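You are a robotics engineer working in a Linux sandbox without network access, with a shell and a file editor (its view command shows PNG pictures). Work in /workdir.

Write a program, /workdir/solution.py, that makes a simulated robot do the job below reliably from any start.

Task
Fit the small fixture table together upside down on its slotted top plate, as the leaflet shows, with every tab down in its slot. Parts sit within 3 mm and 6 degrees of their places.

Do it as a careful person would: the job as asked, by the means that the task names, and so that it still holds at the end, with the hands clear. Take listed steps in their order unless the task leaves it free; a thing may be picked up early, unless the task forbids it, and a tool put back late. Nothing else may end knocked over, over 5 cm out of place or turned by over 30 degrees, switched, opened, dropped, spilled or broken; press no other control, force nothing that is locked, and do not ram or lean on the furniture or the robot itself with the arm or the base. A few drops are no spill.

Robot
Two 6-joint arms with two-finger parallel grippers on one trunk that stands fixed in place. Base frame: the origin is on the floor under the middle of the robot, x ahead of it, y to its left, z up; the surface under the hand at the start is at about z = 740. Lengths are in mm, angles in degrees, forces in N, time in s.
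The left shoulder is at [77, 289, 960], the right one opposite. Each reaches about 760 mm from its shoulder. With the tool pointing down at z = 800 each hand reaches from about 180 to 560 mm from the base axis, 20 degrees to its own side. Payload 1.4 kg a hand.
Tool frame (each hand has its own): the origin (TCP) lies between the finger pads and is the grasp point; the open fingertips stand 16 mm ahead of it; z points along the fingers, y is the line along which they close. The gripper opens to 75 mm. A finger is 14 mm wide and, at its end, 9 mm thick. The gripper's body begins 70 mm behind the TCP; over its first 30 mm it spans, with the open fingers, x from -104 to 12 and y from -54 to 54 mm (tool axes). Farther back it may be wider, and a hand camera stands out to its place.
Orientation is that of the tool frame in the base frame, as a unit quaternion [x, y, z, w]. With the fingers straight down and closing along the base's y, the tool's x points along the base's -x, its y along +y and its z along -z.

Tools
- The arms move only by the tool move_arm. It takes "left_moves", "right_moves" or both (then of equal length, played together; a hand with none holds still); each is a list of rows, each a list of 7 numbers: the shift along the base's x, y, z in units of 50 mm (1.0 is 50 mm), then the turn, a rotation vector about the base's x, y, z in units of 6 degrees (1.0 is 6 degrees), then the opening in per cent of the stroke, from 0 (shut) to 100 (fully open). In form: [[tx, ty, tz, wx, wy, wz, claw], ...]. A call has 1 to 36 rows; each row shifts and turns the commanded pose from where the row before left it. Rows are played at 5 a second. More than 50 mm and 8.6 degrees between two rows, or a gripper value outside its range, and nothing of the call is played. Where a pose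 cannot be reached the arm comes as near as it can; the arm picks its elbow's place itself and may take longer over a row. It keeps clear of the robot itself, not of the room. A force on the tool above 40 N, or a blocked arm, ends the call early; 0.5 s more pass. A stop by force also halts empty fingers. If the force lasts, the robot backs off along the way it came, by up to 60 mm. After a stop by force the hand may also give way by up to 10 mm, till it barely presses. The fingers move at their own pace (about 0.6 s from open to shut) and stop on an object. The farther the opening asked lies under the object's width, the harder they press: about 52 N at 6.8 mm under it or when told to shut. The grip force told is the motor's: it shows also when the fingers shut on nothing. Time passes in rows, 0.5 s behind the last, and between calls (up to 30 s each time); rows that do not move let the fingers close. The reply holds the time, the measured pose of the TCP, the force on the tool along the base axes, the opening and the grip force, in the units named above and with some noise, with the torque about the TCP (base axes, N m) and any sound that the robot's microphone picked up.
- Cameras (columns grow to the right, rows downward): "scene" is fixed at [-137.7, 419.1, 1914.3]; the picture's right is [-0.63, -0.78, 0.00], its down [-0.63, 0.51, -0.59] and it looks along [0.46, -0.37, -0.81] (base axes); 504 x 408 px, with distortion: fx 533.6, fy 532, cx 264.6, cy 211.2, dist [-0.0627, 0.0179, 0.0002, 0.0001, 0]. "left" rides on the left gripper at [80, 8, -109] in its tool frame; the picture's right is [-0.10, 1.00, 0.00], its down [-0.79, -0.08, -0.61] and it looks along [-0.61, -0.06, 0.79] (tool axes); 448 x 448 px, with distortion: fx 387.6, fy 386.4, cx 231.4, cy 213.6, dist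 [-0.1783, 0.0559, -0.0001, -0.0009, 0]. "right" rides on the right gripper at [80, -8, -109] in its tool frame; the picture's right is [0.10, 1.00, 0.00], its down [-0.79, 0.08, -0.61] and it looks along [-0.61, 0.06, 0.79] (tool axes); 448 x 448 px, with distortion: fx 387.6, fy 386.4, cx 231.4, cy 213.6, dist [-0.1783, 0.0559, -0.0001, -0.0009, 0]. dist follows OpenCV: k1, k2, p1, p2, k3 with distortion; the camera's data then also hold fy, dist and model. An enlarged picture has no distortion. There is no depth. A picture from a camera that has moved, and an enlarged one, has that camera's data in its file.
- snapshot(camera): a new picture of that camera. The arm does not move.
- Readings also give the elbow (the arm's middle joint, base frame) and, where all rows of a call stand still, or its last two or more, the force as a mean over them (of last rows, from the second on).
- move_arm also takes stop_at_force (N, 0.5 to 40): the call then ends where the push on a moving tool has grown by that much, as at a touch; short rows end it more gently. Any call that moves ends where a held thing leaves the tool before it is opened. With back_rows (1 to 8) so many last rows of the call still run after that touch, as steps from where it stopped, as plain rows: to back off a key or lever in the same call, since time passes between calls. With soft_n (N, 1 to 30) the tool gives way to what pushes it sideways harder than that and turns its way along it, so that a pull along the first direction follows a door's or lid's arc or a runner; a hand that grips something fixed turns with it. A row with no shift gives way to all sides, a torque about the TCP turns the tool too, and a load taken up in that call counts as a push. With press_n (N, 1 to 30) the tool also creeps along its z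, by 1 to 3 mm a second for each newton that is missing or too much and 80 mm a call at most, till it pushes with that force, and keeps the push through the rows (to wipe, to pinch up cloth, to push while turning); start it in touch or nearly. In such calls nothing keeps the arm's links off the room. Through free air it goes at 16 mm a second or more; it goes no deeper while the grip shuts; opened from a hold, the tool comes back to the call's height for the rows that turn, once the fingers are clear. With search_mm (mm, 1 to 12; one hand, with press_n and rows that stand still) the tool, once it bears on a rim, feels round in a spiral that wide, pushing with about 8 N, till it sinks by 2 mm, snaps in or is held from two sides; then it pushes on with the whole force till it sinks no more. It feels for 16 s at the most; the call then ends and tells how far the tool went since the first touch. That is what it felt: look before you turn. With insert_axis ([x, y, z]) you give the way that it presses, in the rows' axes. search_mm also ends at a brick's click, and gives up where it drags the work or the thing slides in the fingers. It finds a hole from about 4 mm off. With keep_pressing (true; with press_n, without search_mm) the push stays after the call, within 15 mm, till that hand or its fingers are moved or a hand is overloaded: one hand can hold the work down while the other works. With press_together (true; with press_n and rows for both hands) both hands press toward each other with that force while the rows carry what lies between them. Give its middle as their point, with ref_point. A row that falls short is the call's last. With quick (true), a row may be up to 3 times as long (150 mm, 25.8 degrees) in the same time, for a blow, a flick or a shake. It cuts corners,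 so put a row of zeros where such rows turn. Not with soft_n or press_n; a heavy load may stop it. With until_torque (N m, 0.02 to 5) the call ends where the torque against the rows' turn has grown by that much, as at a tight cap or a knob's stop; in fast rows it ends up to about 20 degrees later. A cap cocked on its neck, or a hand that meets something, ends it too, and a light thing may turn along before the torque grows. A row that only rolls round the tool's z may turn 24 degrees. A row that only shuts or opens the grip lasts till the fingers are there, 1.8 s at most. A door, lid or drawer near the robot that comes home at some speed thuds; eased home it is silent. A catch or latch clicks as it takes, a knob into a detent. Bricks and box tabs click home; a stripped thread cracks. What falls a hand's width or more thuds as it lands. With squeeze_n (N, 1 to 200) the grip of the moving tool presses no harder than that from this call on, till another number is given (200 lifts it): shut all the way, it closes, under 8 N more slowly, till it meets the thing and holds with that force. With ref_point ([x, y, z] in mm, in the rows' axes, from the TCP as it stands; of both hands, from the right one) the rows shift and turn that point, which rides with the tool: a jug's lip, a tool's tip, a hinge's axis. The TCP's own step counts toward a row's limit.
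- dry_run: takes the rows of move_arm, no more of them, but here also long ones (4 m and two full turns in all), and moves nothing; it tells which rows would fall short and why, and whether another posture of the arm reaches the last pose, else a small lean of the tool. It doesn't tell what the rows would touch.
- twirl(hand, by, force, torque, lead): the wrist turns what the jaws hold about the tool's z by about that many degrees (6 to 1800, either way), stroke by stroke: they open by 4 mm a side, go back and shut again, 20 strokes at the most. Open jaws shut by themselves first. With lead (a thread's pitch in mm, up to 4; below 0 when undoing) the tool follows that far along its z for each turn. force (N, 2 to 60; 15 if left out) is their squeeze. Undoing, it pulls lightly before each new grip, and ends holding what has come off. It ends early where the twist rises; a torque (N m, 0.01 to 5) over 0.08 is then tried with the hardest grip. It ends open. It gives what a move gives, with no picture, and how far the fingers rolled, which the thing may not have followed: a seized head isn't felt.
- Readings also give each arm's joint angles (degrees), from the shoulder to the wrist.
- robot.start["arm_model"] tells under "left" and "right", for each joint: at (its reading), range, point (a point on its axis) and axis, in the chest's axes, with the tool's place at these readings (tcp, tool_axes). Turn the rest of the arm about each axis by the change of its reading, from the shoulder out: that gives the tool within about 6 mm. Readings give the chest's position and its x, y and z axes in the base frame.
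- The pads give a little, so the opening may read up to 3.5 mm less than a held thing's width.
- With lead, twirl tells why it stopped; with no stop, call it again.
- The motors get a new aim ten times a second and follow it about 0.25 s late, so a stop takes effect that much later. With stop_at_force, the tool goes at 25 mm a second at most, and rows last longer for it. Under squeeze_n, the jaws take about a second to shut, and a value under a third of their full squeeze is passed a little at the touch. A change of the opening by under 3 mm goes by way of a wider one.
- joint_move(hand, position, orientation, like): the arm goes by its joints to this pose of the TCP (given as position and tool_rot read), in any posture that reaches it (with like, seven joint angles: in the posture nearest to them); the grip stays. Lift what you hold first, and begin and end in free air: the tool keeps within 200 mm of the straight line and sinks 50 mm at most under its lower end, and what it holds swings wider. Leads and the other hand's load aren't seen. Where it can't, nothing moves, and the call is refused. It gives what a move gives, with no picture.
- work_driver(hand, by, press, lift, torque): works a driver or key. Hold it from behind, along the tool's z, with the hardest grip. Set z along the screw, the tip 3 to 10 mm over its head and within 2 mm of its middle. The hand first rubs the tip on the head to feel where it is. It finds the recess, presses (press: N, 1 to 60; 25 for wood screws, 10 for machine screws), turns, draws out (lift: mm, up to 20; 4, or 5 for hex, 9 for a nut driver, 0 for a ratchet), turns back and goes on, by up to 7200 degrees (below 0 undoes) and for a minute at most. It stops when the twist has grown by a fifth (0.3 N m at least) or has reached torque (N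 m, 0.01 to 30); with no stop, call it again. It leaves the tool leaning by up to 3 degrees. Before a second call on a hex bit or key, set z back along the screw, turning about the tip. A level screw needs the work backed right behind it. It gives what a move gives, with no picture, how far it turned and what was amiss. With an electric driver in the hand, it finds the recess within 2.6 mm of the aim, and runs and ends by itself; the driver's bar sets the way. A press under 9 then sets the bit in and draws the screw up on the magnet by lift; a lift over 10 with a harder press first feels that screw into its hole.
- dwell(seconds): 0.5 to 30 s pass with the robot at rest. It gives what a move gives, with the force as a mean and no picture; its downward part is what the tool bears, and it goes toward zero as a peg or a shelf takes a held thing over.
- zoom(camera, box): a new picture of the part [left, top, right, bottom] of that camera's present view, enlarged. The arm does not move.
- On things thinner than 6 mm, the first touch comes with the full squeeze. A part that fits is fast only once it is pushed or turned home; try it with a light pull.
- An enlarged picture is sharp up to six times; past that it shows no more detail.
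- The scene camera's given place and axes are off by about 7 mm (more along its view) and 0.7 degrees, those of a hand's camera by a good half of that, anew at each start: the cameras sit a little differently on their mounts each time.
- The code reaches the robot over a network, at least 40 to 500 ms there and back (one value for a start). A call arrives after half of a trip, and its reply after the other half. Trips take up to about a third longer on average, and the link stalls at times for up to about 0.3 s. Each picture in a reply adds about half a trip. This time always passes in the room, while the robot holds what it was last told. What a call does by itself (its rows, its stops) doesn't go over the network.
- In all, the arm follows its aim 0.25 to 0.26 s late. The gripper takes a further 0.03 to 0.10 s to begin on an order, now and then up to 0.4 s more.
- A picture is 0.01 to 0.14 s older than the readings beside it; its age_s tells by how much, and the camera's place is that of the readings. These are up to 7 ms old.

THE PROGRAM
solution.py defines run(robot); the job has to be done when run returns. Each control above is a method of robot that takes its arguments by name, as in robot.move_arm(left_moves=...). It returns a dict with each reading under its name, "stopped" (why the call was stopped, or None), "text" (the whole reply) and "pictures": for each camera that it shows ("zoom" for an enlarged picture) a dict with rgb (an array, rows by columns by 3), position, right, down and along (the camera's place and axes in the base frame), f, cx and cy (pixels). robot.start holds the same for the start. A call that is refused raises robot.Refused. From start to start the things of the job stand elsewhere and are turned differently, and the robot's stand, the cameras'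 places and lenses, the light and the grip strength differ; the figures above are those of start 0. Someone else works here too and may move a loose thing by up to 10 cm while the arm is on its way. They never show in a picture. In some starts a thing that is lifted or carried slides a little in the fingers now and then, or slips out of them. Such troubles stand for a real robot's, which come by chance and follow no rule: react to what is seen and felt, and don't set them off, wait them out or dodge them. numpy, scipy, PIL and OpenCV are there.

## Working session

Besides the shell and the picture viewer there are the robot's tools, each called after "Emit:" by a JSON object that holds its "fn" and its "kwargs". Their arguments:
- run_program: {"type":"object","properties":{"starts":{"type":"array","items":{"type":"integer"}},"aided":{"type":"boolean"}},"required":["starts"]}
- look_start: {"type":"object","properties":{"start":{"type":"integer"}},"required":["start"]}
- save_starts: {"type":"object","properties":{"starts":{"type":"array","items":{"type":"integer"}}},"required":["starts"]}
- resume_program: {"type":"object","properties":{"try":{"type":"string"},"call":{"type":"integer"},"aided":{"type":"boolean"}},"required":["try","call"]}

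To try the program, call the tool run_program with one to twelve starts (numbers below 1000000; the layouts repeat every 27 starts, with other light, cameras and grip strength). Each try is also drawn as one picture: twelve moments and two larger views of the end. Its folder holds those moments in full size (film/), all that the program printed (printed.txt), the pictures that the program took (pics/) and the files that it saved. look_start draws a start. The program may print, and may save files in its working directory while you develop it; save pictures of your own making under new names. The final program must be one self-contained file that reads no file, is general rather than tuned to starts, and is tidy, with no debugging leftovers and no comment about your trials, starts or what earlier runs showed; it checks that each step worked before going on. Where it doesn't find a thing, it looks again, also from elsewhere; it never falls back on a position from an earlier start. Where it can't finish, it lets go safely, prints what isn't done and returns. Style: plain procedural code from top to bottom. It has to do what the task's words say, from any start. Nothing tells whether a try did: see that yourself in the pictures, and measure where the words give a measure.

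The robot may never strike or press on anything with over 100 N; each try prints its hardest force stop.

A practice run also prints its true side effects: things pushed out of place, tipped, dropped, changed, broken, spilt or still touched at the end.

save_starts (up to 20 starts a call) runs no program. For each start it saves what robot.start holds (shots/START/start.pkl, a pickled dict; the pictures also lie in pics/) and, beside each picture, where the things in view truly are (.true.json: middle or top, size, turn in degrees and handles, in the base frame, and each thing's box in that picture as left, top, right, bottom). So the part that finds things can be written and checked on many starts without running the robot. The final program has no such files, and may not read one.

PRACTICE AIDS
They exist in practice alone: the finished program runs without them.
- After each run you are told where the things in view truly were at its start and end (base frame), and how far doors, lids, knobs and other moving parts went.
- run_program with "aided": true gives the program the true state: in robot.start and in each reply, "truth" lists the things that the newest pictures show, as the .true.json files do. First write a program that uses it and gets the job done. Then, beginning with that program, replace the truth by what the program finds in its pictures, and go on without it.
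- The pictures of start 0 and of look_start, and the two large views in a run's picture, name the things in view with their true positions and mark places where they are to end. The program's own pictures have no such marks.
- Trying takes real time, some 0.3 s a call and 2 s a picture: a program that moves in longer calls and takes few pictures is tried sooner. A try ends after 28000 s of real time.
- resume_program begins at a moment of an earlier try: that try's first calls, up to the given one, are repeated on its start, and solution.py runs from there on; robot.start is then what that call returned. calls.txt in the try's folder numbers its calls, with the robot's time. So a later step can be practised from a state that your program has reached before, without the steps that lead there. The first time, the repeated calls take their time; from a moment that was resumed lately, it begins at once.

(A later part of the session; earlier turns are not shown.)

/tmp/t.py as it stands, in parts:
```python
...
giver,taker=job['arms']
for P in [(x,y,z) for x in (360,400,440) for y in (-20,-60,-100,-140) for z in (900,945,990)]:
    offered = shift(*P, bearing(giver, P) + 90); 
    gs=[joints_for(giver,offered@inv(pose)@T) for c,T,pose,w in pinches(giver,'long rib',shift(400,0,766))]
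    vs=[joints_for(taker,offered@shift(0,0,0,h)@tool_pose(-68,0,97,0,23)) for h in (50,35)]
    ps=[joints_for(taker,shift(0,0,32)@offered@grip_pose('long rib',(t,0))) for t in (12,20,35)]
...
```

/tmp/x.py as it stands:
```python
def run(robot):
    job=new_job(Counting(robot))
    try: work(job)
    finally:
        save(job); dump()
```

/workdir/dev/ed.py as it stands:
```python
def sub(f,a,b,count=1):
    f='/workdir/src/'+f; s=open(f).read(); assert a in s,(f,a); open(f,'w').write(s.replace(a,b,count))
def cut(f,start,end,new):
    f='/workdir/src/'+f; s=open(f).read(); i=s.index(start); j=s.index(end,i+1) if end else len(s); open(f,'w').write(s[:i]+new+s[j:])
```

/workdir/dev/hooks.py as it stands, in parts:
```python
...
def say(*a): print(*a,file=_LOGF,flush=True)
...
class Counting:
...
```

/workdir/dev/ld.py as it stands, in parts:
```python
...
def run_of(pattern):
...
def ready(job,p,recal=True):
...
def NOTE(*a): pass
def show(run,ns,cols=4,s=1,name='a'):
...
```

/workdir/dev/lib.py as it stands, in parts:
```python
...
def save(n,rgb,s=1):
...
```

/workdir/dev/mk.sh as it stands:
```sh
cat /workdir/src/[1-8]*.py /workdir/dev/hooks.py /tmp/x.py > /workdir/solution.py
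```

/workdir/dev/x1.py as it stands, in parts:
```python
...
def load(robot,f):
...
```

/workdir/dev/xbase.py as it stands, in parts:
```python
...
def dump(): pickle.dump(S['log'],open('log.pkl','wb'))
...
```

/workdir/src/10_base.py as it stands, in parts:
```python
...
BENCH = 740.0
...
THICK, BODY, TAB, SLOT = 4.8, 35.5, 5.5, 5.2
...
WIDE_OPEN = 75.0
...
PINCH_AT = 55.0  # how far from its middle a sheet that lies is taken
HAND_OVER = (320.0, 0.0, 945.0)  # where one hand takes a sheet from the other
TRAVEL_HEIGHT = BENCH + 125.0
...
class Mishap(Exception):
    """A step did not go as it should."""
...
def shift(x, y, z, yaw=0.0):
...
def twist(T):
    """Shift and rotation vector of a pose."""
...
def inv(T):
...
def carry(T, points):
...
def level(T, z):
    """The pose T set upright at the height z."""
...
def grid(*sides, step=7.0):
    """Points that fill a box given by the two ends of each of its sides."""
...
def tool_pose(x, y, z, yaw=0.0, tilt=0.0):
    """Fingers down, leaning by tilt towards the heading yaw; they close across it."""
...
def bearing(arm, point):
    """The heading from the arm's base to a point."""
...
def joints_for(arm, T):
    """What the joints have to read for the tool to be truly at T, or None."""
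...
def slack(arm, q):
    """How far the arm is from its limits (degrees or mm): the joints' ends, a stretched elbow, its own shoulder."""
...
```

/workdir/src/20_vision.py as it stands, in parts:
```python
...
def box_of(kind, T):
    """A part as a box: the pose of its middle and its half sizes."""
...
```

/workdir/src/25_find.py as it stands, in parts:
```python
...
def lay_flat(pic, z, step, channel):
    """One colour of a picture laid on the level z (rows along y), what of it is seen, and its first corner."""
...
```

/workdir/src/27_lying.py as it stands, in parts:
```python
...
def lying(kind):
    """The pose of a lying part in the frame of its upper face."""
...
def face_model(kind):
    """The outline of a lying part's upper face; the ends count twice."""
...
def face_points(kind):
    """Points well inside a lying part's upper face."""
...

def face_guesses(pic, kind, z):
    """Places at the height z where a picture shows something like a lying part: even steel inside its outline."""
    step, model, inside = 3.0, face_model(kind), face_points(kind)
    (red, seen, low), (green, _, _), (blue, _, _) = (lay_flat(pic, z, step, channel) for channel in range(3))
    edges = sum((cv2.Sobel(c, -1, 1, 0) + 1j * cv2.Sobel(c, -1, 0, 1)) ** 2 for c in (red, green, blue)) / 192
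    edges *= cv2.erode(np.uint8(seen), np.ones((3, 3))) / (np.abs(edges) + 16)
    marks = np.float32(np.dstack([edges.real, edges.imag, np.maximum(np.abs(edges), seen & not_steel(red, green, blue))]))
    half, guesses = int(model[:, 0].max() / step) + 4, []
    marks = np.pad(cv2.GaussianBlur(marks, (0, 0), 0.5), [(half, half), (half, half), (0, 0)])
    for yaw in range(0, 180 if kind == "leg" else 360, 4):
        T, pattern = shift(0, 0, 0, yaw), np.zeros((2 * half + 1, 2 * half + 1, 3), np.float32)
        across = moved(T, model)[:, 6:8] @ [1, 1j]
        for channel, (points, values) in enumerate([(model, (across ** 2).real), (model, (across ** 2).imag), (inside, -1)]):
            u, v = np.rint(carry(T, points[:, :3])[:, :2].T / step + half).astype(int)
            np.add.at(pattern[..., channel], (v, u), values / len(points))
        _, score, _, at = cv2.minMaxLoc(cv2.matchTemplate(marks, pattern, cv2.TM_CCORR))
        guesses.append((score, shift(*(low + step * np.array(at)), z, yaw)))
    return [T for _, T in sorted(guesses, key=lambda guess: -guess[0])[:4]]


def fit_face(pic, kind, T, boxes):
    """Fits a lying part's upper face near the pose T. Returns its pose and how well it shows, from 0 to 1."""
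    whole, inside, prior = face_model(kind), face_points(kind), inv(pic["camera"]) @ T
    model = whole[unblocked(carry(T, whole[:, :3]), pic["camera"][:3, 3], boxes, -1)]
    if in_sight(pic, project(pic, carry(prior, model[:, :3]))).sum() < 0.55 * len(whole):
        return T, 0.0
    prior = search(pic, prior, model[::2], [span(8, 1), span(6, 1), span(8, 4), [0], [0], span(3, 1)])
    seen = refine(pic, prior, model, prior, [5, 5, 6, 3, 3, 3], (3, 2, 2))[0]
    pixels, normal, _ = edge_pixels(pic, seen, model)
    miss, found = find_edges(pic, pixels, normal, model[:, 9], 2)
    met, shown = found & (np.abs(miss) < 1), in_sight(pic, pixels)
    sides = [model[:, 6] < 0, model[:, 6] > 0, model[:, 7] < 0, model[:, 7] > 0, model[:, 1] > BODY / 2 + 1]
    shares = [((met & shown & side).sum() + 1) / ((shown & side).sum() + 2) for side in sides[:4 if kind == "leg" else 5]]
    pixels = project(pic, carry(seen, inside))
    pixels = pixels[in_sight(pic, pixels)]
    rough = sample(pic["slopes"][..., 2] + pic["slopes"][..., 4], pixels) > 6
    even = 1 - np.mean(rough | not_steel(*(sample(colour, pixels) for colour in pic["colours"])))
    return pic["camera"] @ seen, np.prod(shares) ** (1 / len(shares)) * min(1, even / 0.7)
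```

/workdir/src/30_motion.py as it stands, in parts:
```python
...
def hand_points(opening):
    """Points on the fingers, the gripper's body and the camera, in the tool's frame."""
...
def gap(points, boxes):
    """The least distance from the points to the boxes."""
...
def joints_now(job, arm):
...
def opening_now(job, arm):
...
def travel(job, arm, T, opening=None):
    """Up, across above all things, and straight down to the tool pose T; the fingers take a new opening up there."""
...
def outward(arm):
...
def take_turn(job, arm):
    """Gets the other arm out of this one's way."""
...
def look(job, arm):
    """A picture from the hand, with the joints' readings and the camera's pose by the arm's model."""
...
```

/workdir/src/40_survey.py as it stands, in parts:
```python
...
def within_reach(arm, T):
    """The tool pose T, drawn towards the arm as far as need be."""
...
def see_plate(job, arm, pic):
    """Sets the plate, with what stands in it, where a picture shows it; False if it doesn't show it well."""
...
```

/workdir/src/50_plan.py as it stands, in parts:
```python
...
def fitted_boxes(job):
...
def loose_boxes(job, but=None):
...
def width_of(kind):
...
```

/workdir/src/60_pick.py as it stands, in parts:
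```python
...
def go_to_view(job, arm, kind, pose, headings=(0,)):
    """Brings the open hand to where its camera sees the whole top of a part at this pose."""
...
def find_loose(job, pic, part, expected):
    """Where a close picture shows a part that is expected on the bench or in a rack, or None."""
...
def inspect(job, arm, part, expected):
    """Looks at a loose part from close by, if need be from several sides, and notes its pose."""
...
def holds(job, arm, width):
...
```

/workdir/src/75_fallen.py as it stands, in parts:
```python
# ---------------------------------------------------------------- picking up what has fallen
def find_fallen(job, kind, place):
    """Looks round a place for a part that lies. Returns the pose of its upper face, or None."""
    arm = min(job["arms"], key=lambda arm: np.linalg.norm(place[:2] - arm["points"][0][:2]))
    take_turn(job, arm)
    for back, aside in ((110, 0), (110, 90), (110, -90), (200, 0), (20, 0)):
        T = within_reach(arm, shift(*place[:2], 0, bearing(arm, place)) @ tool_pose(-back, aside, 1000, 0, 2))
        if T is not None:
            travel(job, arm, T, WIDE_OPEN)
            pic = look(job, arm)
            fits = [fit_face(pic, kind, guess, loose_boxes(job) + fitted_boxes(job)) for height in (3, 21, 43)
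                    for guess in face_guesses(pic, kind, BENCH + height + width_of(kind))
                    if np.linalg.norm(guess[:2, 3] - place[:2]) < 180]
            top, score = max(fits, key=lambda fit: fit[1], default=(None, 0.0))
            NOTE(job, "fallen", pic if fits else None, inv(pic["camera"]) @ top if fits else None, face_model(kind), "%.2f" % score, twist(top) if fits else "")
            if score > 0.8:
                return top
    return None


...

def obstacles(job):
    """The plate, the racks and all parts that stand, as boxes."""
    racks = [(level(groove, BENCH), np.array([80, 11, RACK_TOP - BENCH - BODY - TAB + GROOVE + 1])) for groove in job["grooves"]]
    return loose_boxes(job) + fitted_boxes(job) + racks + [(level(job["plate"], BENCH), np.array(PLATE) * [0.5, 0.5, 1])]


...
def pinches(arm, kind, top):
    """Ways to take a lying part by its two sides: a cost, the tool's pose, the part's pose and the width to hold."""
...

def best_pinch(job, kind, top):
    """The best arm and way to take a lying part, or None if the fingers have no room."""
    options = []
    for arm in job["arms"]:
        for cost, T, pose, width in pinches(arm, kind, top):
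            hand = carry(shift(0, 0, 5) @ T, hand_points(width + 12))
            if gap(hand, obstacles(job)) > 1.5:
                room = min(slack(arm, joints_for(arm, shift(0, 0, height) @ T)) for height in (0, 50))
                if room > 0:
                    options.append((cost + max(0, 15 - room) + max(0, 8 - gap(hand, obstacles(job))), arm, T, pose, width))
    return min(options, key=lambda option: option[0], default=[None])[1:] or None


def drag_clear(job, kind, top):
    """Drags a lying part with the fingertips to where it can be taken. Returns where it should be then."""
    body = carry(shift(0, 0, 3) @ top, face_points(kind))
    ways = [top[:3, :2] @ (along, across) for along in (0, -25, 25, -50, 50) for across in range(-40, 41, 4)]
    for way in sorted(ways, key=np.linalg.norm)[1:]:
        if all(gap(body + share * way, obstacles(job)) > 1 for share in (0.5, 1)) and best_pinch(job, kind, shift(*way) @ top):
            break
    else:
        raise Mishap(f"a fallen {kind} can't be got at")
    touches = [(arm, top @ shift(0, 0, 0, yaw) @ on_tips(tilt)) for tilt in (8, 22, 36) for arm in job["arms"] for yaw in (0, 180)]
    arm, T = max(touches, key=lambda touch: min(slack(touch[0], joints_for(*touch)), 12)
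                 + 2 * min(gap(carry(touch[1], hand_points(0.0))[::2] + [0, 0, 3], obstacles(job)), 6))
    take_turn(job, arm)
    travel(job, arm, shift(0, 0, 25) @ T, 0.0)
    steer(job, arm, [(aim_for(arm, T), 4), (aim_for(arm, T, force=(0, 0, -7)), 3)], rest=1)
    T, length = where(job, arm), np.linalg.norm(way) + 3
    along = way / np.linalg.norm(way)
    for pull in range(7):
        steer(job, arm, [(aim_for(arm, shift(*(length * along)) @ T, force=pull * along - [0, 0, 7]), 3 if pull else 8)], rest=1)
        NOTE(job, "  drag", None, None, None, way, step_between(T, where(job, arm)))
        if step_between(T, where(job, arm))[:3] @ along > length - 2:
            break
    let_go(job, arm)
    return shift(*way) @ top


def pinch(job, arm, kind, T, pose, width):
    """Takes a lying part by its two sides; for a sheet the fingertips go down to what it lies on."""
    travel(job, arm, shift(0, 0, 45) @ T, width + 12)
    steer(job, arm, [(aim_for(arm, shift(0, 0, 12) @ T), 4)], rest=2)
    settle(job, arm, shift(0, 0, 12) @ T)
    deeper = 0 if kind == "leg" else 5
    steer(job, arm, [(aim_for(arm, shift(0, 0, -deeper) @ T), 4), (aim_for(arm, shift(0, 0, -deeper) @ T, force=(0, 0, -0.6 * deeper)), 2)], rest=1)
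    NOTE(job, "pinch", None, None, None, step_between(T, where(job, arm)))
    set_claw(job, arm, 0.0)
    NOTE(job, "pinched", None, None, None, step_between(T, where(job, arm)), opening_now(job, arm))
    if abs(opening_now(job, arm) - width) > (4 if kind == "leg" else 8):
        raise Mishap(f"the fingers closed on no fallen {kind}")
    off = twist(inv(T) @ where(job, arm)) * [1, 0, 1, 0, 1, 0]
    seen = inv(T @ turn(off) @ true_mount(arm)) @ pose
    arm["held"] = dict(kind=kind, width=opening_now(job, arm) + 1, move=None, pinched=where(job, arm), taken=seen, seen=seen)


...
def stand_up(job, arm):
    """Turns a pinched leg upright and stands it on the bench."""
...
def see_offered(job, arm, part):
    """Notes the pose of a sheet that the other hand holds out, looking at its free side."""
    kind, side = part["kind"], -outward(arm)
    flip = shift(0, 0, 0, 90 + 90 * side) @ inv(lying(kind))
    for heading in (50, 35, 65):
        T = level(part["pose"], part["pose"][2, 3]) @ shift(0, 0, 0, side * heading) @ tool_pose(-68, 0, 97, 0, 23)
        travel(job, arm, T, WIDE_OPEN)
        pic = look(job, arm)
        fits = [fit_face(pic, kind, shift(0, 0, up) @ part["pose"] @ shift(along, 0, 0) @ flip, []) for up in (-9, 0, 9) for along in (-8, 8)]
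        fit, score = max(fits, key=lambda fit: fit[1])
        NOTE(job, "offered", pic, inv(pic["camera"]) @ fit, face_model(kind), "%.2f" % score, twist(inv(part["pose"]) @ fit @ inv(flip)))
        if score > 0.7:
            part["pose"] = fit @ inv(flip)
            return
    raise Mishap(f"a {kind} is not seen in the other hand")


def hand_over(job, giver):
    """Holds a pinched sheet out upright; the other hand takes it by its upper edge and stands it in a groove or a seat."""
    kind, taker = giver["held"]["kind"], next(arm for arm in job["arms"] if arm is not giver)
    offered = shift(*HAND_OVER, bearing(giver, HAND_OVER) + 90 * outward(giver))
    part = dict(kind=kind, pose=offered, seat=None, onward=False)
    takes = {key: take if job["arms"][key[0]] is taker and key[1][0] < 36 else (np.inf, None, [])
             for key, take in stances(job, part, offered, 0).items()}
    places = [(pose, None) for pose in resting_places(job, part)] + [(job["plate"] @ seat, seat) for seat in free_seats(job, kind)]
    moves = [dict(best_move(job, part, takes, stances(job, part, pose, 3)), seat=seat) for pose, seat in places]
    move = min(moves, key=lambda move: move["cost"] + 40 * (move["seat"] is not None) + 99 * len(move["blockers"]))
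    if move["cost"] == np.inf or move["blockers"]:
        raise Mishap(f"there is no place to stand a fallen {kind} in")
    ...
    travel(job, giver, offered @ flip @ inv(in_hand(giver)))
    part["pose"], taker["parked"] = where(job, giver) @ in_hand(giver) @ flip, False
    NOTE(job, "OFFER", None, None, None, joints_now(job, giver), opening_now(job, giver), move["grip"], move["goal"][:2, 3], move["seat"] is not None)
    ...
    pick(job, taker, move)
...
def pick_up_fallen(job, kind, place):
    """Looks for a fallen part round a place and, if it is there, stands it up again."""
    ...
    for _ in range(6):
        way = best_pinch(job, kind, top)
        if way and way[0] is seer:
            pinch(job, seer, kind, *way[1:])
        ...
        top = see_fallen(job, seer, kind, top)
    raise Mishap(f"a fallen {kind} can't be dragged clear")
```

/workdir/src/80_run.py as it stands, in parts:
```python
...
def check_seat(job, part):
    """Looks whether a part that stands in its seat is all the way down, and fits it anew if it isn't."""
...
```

```bash
cd /workdir; sed -i 's/for x in (360,400,440) for y in (-20,-60,-100,-140) for z in (900,945,990)/for x in (370,395) for y in (-160,-190,-220) for z in (940,960)/; s/tool_pose(-68,0,97,0,23)/tool_pose(-68,0,90,0,27)/' /tmp/t.py; python3 /tmp/t.py
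```

```text
(370, -160, 940) give 6 [ 44. 124. -80.] view [7, 16] pick [26, 35, 54] [86, 94, 92, 100, 116]
(370, -160, 960) give 10 [ 40. 124. -76.] view [2, 11] pick [21, 31, 50] [80, 89, 88, 96, 112]
(370, -190, 940) give 10 [ 46. 117. -76.] view [5, 14] pick [26, 35, 54] [86, 95, 95, 103, 118]
(370, -190, 960) give 14 [ 42. 117. -72.] view [0, 9] pick [21, 31, 49] [81, 89, 91, 98, 114]
(370, -220, 940) give 15 [ 49. 110. -71.] view [3, 11] pick [26, 35, 53] [86, 95, 97, 105, 119]
(370, -220, 960) give 18 [ 46. 110. -68.] view [-2, 7] pick [22, 31, 48] [80, 89, 93, 100, 115]
(395, -160, 940) give 8 [ 45. 120. -77.] view [5, 14] pick [24, 34, 54] [78, 87, 86, 94, 111]
(395, -160, 960) give 12 [ 41. 120. -74.] view [0, 9] pick [20, 30, 50] [71, 82, 81, 90, 107]
(395, -190, 940) give 13 [ 48. 113. -73.] view [3, 12] pick [25, 34, 54] [78, 88, 89, 97, 113]
(395, -190, 960) give 16 [ 44. 114. -70.] view [-2, 8] pick [20, 30, 49] [72, 82, 84, 92, 109]
(395, -220, 940) give 17 [ 51. 106. -69.] view [1, 10] pick [25, 34, 53] [78, 88, 91, 99, 114]
(395, -220, 960) give 20 [ 47. 106. -66.] view [-4, 6] pick [20, 30, 48] [72, 82, 86, 94, 110]
```

```bash
cd /workdir; python3 - <<'E'
exec(open('dev/ed.py').read())
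sub('10_base.py','HAND_OVER = (320.0, 0.0, 945.0)  # where one hand takes a sheet from the other','HAND_OVER = np.array([385.0, 195.0, 940.0])  # where the left hand takes a sheet from the right one')
sub('75_fallen.py','    offered = shift(*HAND_OVER, bearing(giver, HAND_OVER) + 90 * outward(giver))','    place = HAND_OVER * [1, outward(taker), 1]\n    offered = shift(*place, bearing(giver, place) + 90 * outward(giver))')
sub('75_fallen.py','for heading in (50, 35, 65):','for heading in (42, 32, 48):')
sub('75_fallen.py','tool_pose(-68, 0, 97, 0, 23)','tool_pose(-68, 0, 90, 0, 26)')
E
cat > dev/x_res.py <<'E'
def run(robot):
    job=load(Counting(robot),'/workdir/runs/RUN/states/CALL.pkl')
    job['missed']=[]
    for a in job['arms']: a['aim']=joints_now(job,a)
    try:
        kind,place=WHAT
        job['loose']=[p for p in job['loose'] if not(p['kind']==kind and np.linalg.norm(p['pose'][:2,3]-place[:2])<RAD)]
        pick_up_fallen(job,kind,np.array(place,float))
        if kind=='leg':
            p=job['loose'][-1]; inspect(job,[a for a in job['arms'] if not a['parked']][0],p,p['pose'])
        elif job['loose'][-1]['seat'] is not None: check_seat(job,job['loose'][-1])
    except Mishap as e:
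        say('MISHAP',e); print(e)
    finally:
        save(job); dump()
E
sed 's/RUN/043_start2/; s/CALL.pkl/81.pkl/; s/WHAT/"long rib",(405,311,780)/; s/RAD/1/' dev/x_res.py > /tmp/x.py; sh dev/mk.sh
```

```text
(no output)
```

Emit:
{"fn": "resume_program", "kwargs": {"try": "043_start2", "call": 81}}

```text
start 2: the program ran to its end; ended at 254 s after 30 calls; force stops 0; side effects: none; picture: runs/045_start2/film.png
truly, at the start (base frame, mm): long rib middle [404.0, 307.0, 767.0], turned 0.0 degrees; long rib middle [404.0, 261.0, 767.0], turned 0.0 degrees; cross rib middle [444.0, -125.0, 767.0], turned 0.0 degrees; cross rib middle [444.0, -165.0, 767.0], turned 0.0 degrees; cross rib middle [444.0, -205.0, 767.0], turned 0.0 degrees; cross rib middle [444.0, -245.0, 767.0], turned 0.0 degrees; long apron middle [404.0, 399.0, 767.0], turned 0.0 degrees; long apron middle [404.0, 353.0, 767.0], turned 0.0 degrees; short apron middle [444.0, -285.0, 767.0], turned 0.0 degrees; short apron middle [444.0, -325.0, 767.0], turned 0.0 degrees; square leg middle [350.0, -408.0, 785.0], turned -42.0 degrees; square leg middle [296.0, -135.0, 785.0], turned -79.0 degrees; square leg middle [243.0, -203.0, 785.0], turned -157.0 degrees; square leg middle [320.0, -349.0, 785.0], turned 165.0 degrees; drive roll middle [309.0, -575.0, 746.0], turned -90.0 degrees; pressure arm middle [396.0, -600.0, 754.0], turned -86.0 degrees
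truly, at the end (base frame, mm): long rib middle [512.0, 179.0, 748.0], turned 75.0 degrees; long rib middle [403.0, 261.0, 767.0], turned 0.0 degrees; cross rib middle [444.0, -125.0, 767.0], turned 0.0 degrees; cross rib middle [443.0, -165.0, 767.0], turned 0.0 degrees; cross rib middle [444.0, -205.0, 767.0], turned 0.0 degrees; cross rib middle [444.0, -245.0, 767.0], turned 0.0 degrees; long apron middle [404.0, 399.0, 767.0], turned 0.0 degrees; long apron middle [546.0, 183.0, 742.0], turned 90.0 degrees; short apron middle [444.0, -285.0, 767.0], turned 0.0 degrees; short apron middle [444.0, -325.0, 767.0], turned 0.0 degrees; square leg middle [350.0, -408.0, 785.0], turned -42.0 degrees; square leg middle [296.0, -135.0, 785.0], turned -79.0 degrees; square leg middle [243.0, -203.0, 785.0], turned -157.0 degrees; square leg middle [320.0, -349.0, 785.0], turned 165.0 degrees; slotted top plate middle [389.0, 60.0, 743.0], turned -90.0 degrees; leaflet middle [701.0, -32.0, 873.0], turned -102.0 degrees
a pose is out of the right arm's reach
```

```bash
cd /workdir; cut -c1-170 $(ls -d runs/* | tail -1)/log.txt | head -60
```

```text
 181.1 fallen  0.00 
 187.0 fallen #1 0.94 [ 393.   334.6  764.7    1.2    0.4 -179.1]
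 193.7 lying #2 0.85 [ 390.2  334.   772.1   -1.    -5.1 -179.4]
 203.9   drag  [-0.   4.  -0.2] [-0.1  2.  -0.3 -0.4  0.3  0.1]
 205.3   drag  [-0.   4.  -0.2] [-0.   2.8 -0.1 -0.6  0.6  0.2]
 206.8   drag  [-0.   4.  -0.2] [-0.   3.2 -0.1 -0.6  0.5  0.2]
 208.2   drag  [-0.   4.  -0.2] [-0.2  3.6  0.  -0.6  0.4  0.2]
 209.6   drag  [-0.   4.  -0.2] [ 0.   4.5  0.  -0.8  0.3  0.2]
 211.0   drag  [-0.   4.  -0.2] [-0.4  7.5 -0.2  0.4  0.4  0.4]
 219.0 lying #3 0.95 [ 390.1  339.5  771.4   -0.7   -4.8 -179. ]
 227.6 pinch  [ 0.2  0.4 -1.4  0.1 -0.1  0.2]
 233.2 pinched  [ 0.   1.2 -1.5  0.5  0.1  0.1] 45.6
 245.6 OFFER  [ 55.8  46.2 114.8 -81.5  87.2 -86.4] 0.0 (12, 0.0) [ 439.3 -161.5] False
 250.9 offered #4 0.08 [-13.6   4.    5.9  -0.9   3.1  -0.3]
 253.5 offered #5 0.26 [ 8.7  8.5 10.6  1.2 -2.2 -0.3]
MISHAP a pose is out of the right arm's reach
```

```bash
cd /workdir; python3 - <<'E'
exec(open('dev/ld.py').read())
show('045_start2',[0,1,2,3,4,5],3,1.3)
E
```

```text
(no output)
```

View /workdir/view/a.png

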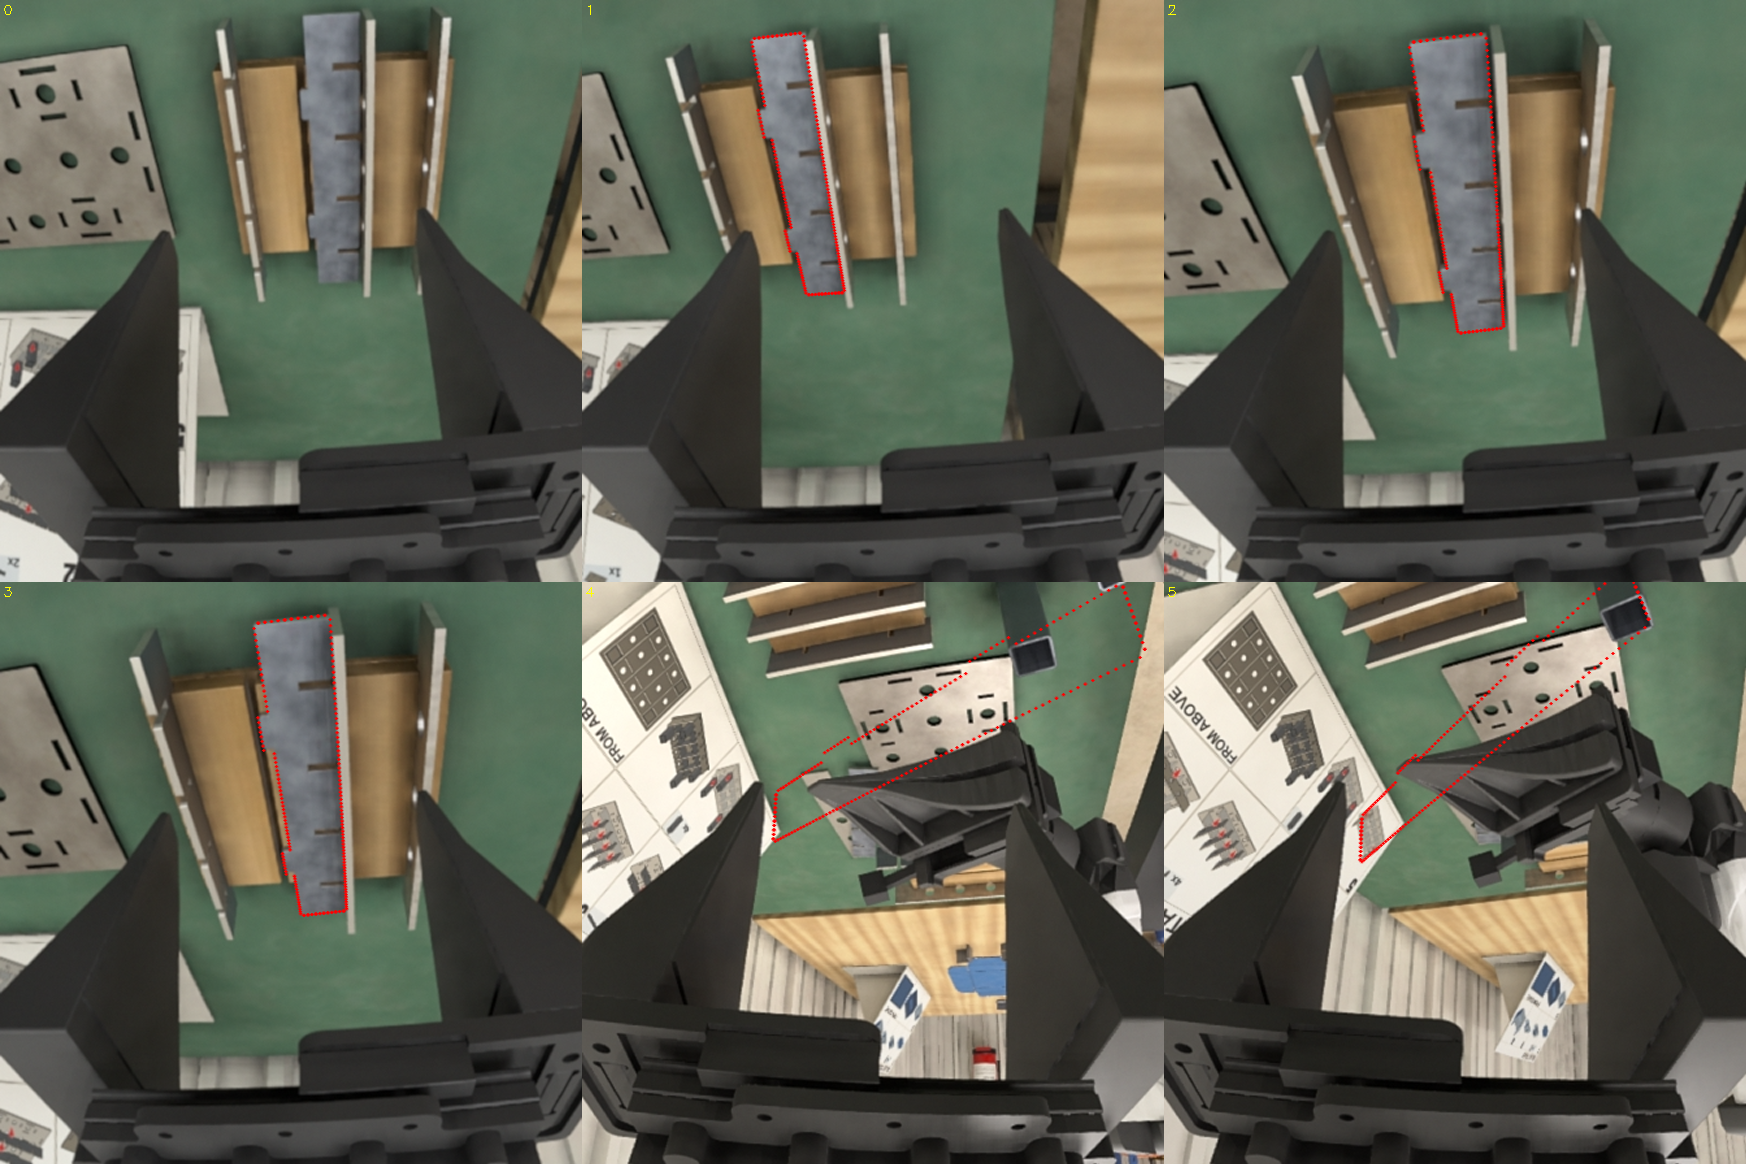

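View /workdir/runs/045_start2/film.png

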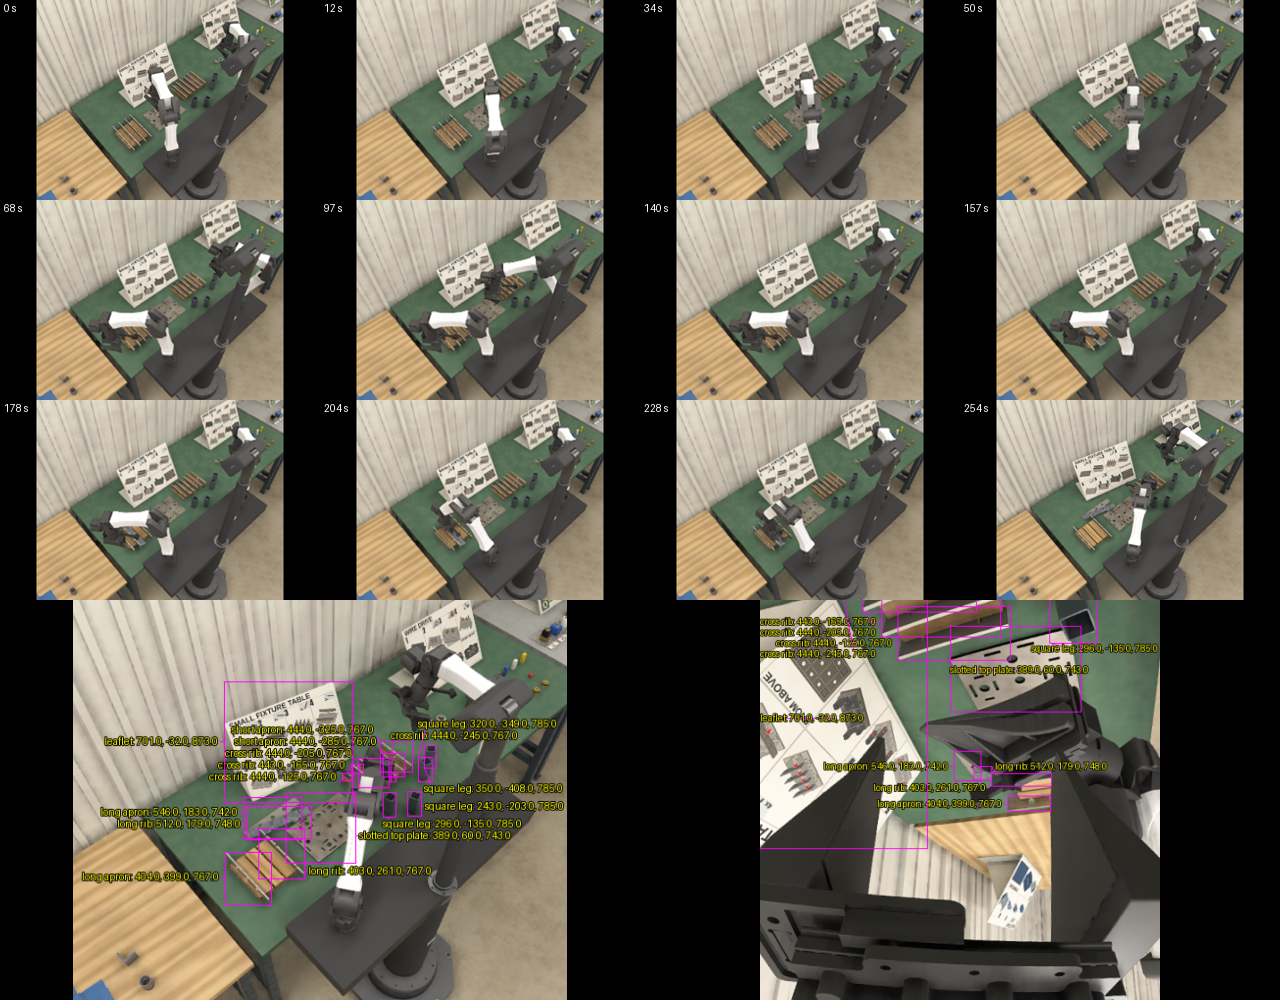

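```bash
cd /workdir; python3 - <<'E'
exec(open('dev/ed.py').read())
sub('27_lying.py','''def face_guesses(pic, kind, z):
    """Places at the height z where a picture shows something like a lying part: even steel inside its outline."""''','''def face_guesses(pic, kind, near, reach):
    """Places near a point, at its height, where a picture shows something like a lying part: even steel in its outline."""''')
sub('27_lying.py','lay_flat(pic, z, step, channel)','lay_flat(pic, near[2], step, channel)')
sub('27_lying.py','''    for yaw in range(0, 180 if''','''    wanted = cv2.circle(np.zeros(red.shape, np.uint8), np.rint((near[:2] - low) / step).astype(int).tolist(), int(reach / step), 1, -1)
    for yaw in range(0, 180 if''')
sub('27_lying.py','cv2.TM_CCORR))\n        guesses.append((score, shift(*(low + step * np.array(at)), z, yaw)))','cv2.TM_CCORR), wanted)\n        guesses.append((score, shift(*(low + step * np.array(at)), near[2], yaw)))')
sub('27_lying.py','''def fit_face(pic, kind, T, boxes):
    """Fits a lying part's upper face near the pose T. Returns its pose and how well it shows, from 0 to 1."""''','''def fit_face(pic, kind, T, boxes, slant):
    """Fits a part's face near the pose T and about as slanted. Returns its pose and how well it shows, from 0 to 1."""''')
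sub('27_lying.py','[5, 5, 6, 3, 3, 3]','[5, 5, 6, slant, slant, 3]')
open('src/27_lying.py','a').write('''

def best_face(pic, kind, guesses, boxes):
    """The best fit of a lying part's face to these guesses, and its score; a level one is preferred."""
    fits = [(*fit_face(pic, kind, T, boxes, slant), slant) for T in guesses for slant in (0.05, 4)]
    return max(fits, key=lambda fit: fit[1] - 0.025 * fit[2])[:2]
''')
cut('75_fallen.py','    for back, aside in','def obstacles','''    for back, aside in ((140, 0), (120, 90), (120, -90), (220, 0), (40, 0)):
        T = within_reach(arm, shift(*place[:2], 0, bearing(arm, place)) @ tool_pose(-back, aside, 1000, 0, 2))
        if T is not None:
            travel(job, arm, T, WIDE_OPEN)
            pic = look(job, arm)
            guesses = [T for under in (3, 21, 43) for T in face_guesses(pic, kind, np.r_[place[:2], BENCH + under + width_of(kind)], 170)]
            top, score = best_face(pic, kind, guesses, loose_boxes(job) + fitted_boxes(job))
            NOTE(job, "fallen", pic, inv(pic["camera"]) @ top, face_model(kind), "%.2f" % score, twist(top))
            if score > 0.8:
                return top
    return None


def see_fallen(job, arm, kind, top):
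    """The pose of a lying part's upper face, seen from close by; what stands near it is placed anew, too."""
    take_turn(job, arm)
    for headings in ((0, 180), (30, 210), (-30, 150)):
        go_to_view(job, arm, kind, shift(0, 0, 45) @ top, headings)
        pic = look(job, arm)
        see_plate(job, arm, pic)
        for part in job["loose"]:
            if part["seat"] is None and gap([part["pose"][:3, 3]], [box_of(kind, top @ lying(kind))]) < 70:
                pose = find_loose(job, pic, part, part["pose"])
                part["pose"] = part["pose"] if pose is None else pose
        guesses = [top, level(top, top[2, 3])] + face_guesses(pic, kind, top[:3, 3], 60)
        fit, score = best_face(pic, kind, guesses, loose_boxes(job) + fitted_boxes(job))
        NOTE(job, "lying", pic, inv(pic["camera"]) @ fit, face_model(kind), "%.2f" % score, twist(fit))
        if score > 0.75:
            return fit
    raise Mishap(f"a fallen {kind} can't be made out")


''')
cut('75_fallen.py','def best_pinch','    touches =','''def best_pinch(job, kind, top):
    """The best way to take a lying part: its cost, the arm, the tool's and the part's pose, and the width to hold."""
    options = [(np.inf, None)]
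    for arm in job["arms"]:
        for cost, T, pose, width in pinches(arm, kind, top):
            between = grid((-10, 6), (-width / 2, width / 2), (8, 8), step=4)
            clear = gap(carry(shift(0, 0, 5) @ T, np.vstack([hand_points(width + 12), between])), obstacles(job))
            room = min(slack(arm, joints_for(arm, shift(0, 0, height) @ T)) for height in (0, 50)) if clear > 1 else 0
            if room > 0:
                options.append((cost + max(0, 15 - room) + 3 * max(0, 5 - clear), arm, T, pose, width))
    return min(options, key=lambda option: option[0])


def drag_clear(job, kind, top):
    """Drags a lying part with the fingertips to where it can be taken. Returns where it should be then."""
    body = carry(top, face_points(kind))
    ways = [top[:3, :2] @ (along, across) for along in (0, -30, 30, -60, 60) for across in range(-42, 43, 3)]
    ways = [way for way in ways if np.linalg.norm(way) > 4 and all(gap(body + share * way, obstacles(job)) > 0 for share in (0.5, 1))]
    costs = [best_pinch(job, kind, shift(*way) @ top)[0] + np.linalg.norm(way) / 5 for way in ways]
    if min(costs, default=np.inf) == np.inf:
        raise Mishap(f"a fallen {kind} can't be got at")
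    way = ways[np.argmin(costs)]
''')
sub('75_fallen.py','np.linalg.norm(way) + 3','np.linalg.norm(way) + 1')
sub('75_fallen.py','''    if abs(opening_now(job, arm) - width) > (4 if kind == "leg" else 8):''','''    if not holds(job, arm, width) and (kind == "leg" or not BODY - 4 < opening_now(job, arm) < BODY + TAB + 2):''')
sub('75_fallen.py','part["pose"] @ shift(along, 0, 0) @ flip, []) for','part["pose"] @ shift(along, 0, 0) @ flip, [], 1) for')
sub('75_fallen.py','''    part["pose"], taker["parked"] =''','''    if not holds(job, giver, giver["held"]["width"]):
        raise Mishap(f"a {kind} has slipped out of the fingers")
    part["pose"], taker["parked"] =''')
cut('75_fallen.py','        way = best_pinch(job, kind, top)\n        if way and','    raise Mishap(f"a fallen {kind} can\'t be dragged','''        _, arm, *way = best_pinch(job, kind, top)
        if seer and arm is seer:
            pinch(job, arm, kind, *way)
            return stand_up(job, arm) if kind == "leg" else hand_over(job, arm)
        if seer and not arm:
            top = drag_clear(job, kind, top)
            arm = best_pinch(job, kind, top)[1]
        seer = arm or nearer_arm(job, top[:3, 3])
        top = see_fallen(job, seer, kind, top)
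''')
sub('75_fallen.py','''def find_fallen(''','''def nearer_arm(job, place):
    return min(job["arms"], key=lambda arm: np.linalg.norm(place[:2] - arm["points"][0][:2]))


def find_fallen(''')
sub('75_fallen.py','''    arm = min(job["arms"], key=lambda arm: np.linalg.norm(place[:2] - arm["points"][0][:2]))
    take_turn''','''    arm = nearer_arm(job, place)
    take_turn''')
sub('75_fallen.py','for heading in (42, 32, 48):','for heading in (40, 30, 20):')
E
cat > /tmp/t.py <<'E'
__name__='x'
exec(open('/workdir/dev/lying.py').read())
job,L=run_of('045_start2'); kind='long rib'
for n in (0,1,2,3):
    arm,pic=ready(job,L[n]); t0=time.time()
    guesses = [T for under in (3, 21, 43) for T in face_guesses(pic, kind, np.r_[405,311, BENCH + under + width_of(kind)], 170)]
    top, score = best_face(pic, kind, guesses, loose_boxes(job) + fitted_boxes(job)); print(n,score,twist(top),time.time()-t0)
    if n==2:
        for part in job["loose"]:
            if gap([part["pose"][:3, 3]], [box_of(kind, top @ lying(kind))]) < 70:
                pose = find_loose(job, pic, part, part["pose"]); print(part['kind'],part['pose'][:3,3],None if pose is None else pose[:3,3]); part['pose']=pose
        for a in range(-9,30,3): print(a,'%.1f'%best_pinch(job,kind,top@shift(0,a,0))[0],end='; ')
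        print(time.time()-t0)
E
python3 /tmp/t.py
```

```text
0 0.8683611524412018 [ 391.68  334.58  768.39   -0.01    0.   -179.36] 3.8021490573883057
1 0.9040507002290998 [ 392.2   335.21  767.15    0.01    0.   -179.33] 4.02588415145874
2 0.909836854295042 [ 390.51  334.03  771.55   -0.81   -5.91 -179.39] 4.655569076538086
long apron [394.41 357.76 787.5 ] [393.27 356.83 789.04]
long apron [393.52 404.09 787.5 ] NoneTraceback (most recent call last):
  File "/tmp/t.py", line 11, in <module>
    pose = find_loose(job, pic, part, part["pose"]); print(part['kind'],part['pose'][:3,3],None if pose is None else pose[:3,3]); part['pose']=pose
  File "/workdir/src/60_pick.py", line 42, in find_loose
    kind, others = part["kind"], loose_boxes(job, part) + fitted_boxes(job)
                                 ~~~~~~~~~~~^^^^^^^^^^^
  File "/workdir/src/50_plan.py", line 21, in loose_boxes
    return [box_of(part["kind"], part["pose"]) for part in job["loose"] if part is not but]
            ~~~~~~^^^^^^^^^^^^^^^^^^^^^^^^^^^^
  File "/workdir/src/20_vision.py", line 114, in box_of
    return T @ shift(0, 0, -size[2] / 2), np.array(size) / 2
           ~~^~~~~~~~~~~~~~~~~~~~~~~~~~~
ValueError: matmul: Input operand 0 does not have enough dimensions (has 0, gufunc core with signature (n?,k),(k,m?)->(n?,m?) requires 1)
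```

```bash
cd /workdir; ls; wc -l src/*; cat dev/mk.sh; cat dev/x_res.py; cat dev/x_full.py; cat dev/hooks.py
```

```text
dev
log.txt
old
pics
runs
shots
solution.py
src
start0
view
   225 src/10_base.py
   205 src/20_vision.py
   255 src/25_find.py
    78 src/27_lying.py
   179 src/30_motion.py
   188 src/40_survey.py
   149 src/50_plan.py
   148 src/60_pick.py
   235 src/70_fit.py
   206 src/75_fallen.py
   168 src/80_run.py
  2036 total
cat /workdir/src/[1-8]*.py /workdir/dev/hooks.py /tmp/x.py > /workdir/solution.py
def run(robot):
    job=load(Counting(robot),'/workdir/runs/RUN/states/CALL.pkl')
    job['missed']=[]
    for a in job['arms']: a['aim']=joints_now(job,a)
    try:
        kind,place=WHAT
        job['loose']=[p for p in job['loose'] if not(p['kind']==kind and np.linalg.norm(p['pose'][:2,3]-place[:2])<RAD)]
        pick_up_fallen(job,kind,np.array(place,float))
        if kind=='leg':
            p=job['loose'][-1]; inspect(job,[a for a in job['arms'] if not a['parked']][0],p,p['pose'])
        elif job['loose'][-1]['seat'] is not None: check_seat(job,job['loose'][-1])
    except Mishap as e:
        say('MISHAP',e); print(e)
    finally:
        save(job); dump()
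def run(robot):
    job=new_job(Counting(robot))
    try: work(job)
    finally:
        save(job); dump()


# ======== dev hooks
import pickle,time
np.set_printoptions(precision=2,suppress=True,linewidth=170)
LOG=[]; _LOGF=open('log.txt','w')
def say(*a): print(*a,file=_LOGF,flush=True)
def things(r):
    th=r.get('truth') or []; return th['things'] if isinstance(th,dict) else th
_look=look
def look(job,arm):
    pic=_look(job,arm); pic['side']=arm['side']; pic['n']=len(LOG); pic['t']=job['reply']['t']; pic['opening']=opening_now(job,arm)
    LOG.append(dict({k:v for k,v in pic.items() if k not in('colours','slopes','hidden')},errors=arm['errors'].copy(),held=arm['held'] and dict(arm['held'])))
    return pic
def save(job,name='state'):
    pickle.dump({k:v for k,v in job.items() if k not in('robot','reply','pics')},open(name+'.pkl','wb'))
def dump(): pickle.dump(LOG,open('log.pkl','wb'))
def load(robot,f):
    job=pickle.load(open(f,'rb')); job.update(robot=robot,reply=robot.start); return job
def NOTE(job,tag,pic,T,model,*a):
    say('%6.1f'%job['reply']['t'],tag,('#%d'%pic['n'] if pic else ''),*[np.round(x,1) if isinstance(x,np.ndarray) else x for x in a])
    if pic is not None: LOG[pic['n']].setdefault('marks',[]).append((tag,project(pic,carry(T,model[:,:3]))))
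NCALL=[0]
class Counting:
    def __init__(s,r): s.r=r; s.start=r.start; s.Refused=r.Refused
    def __getattr__(s,k):
        def f(**o): NCALL[0]+=1; return getattr(s.r,k)(**o)
        return f
_carry_out=carry_out
def carry_out(job,move):
    os.makedirs('states',exist_ok=True); save(job,'states/%d'%NCALL[0]); say('---- call',NCALL[0]); return _carry_out(job,move)
import os
```

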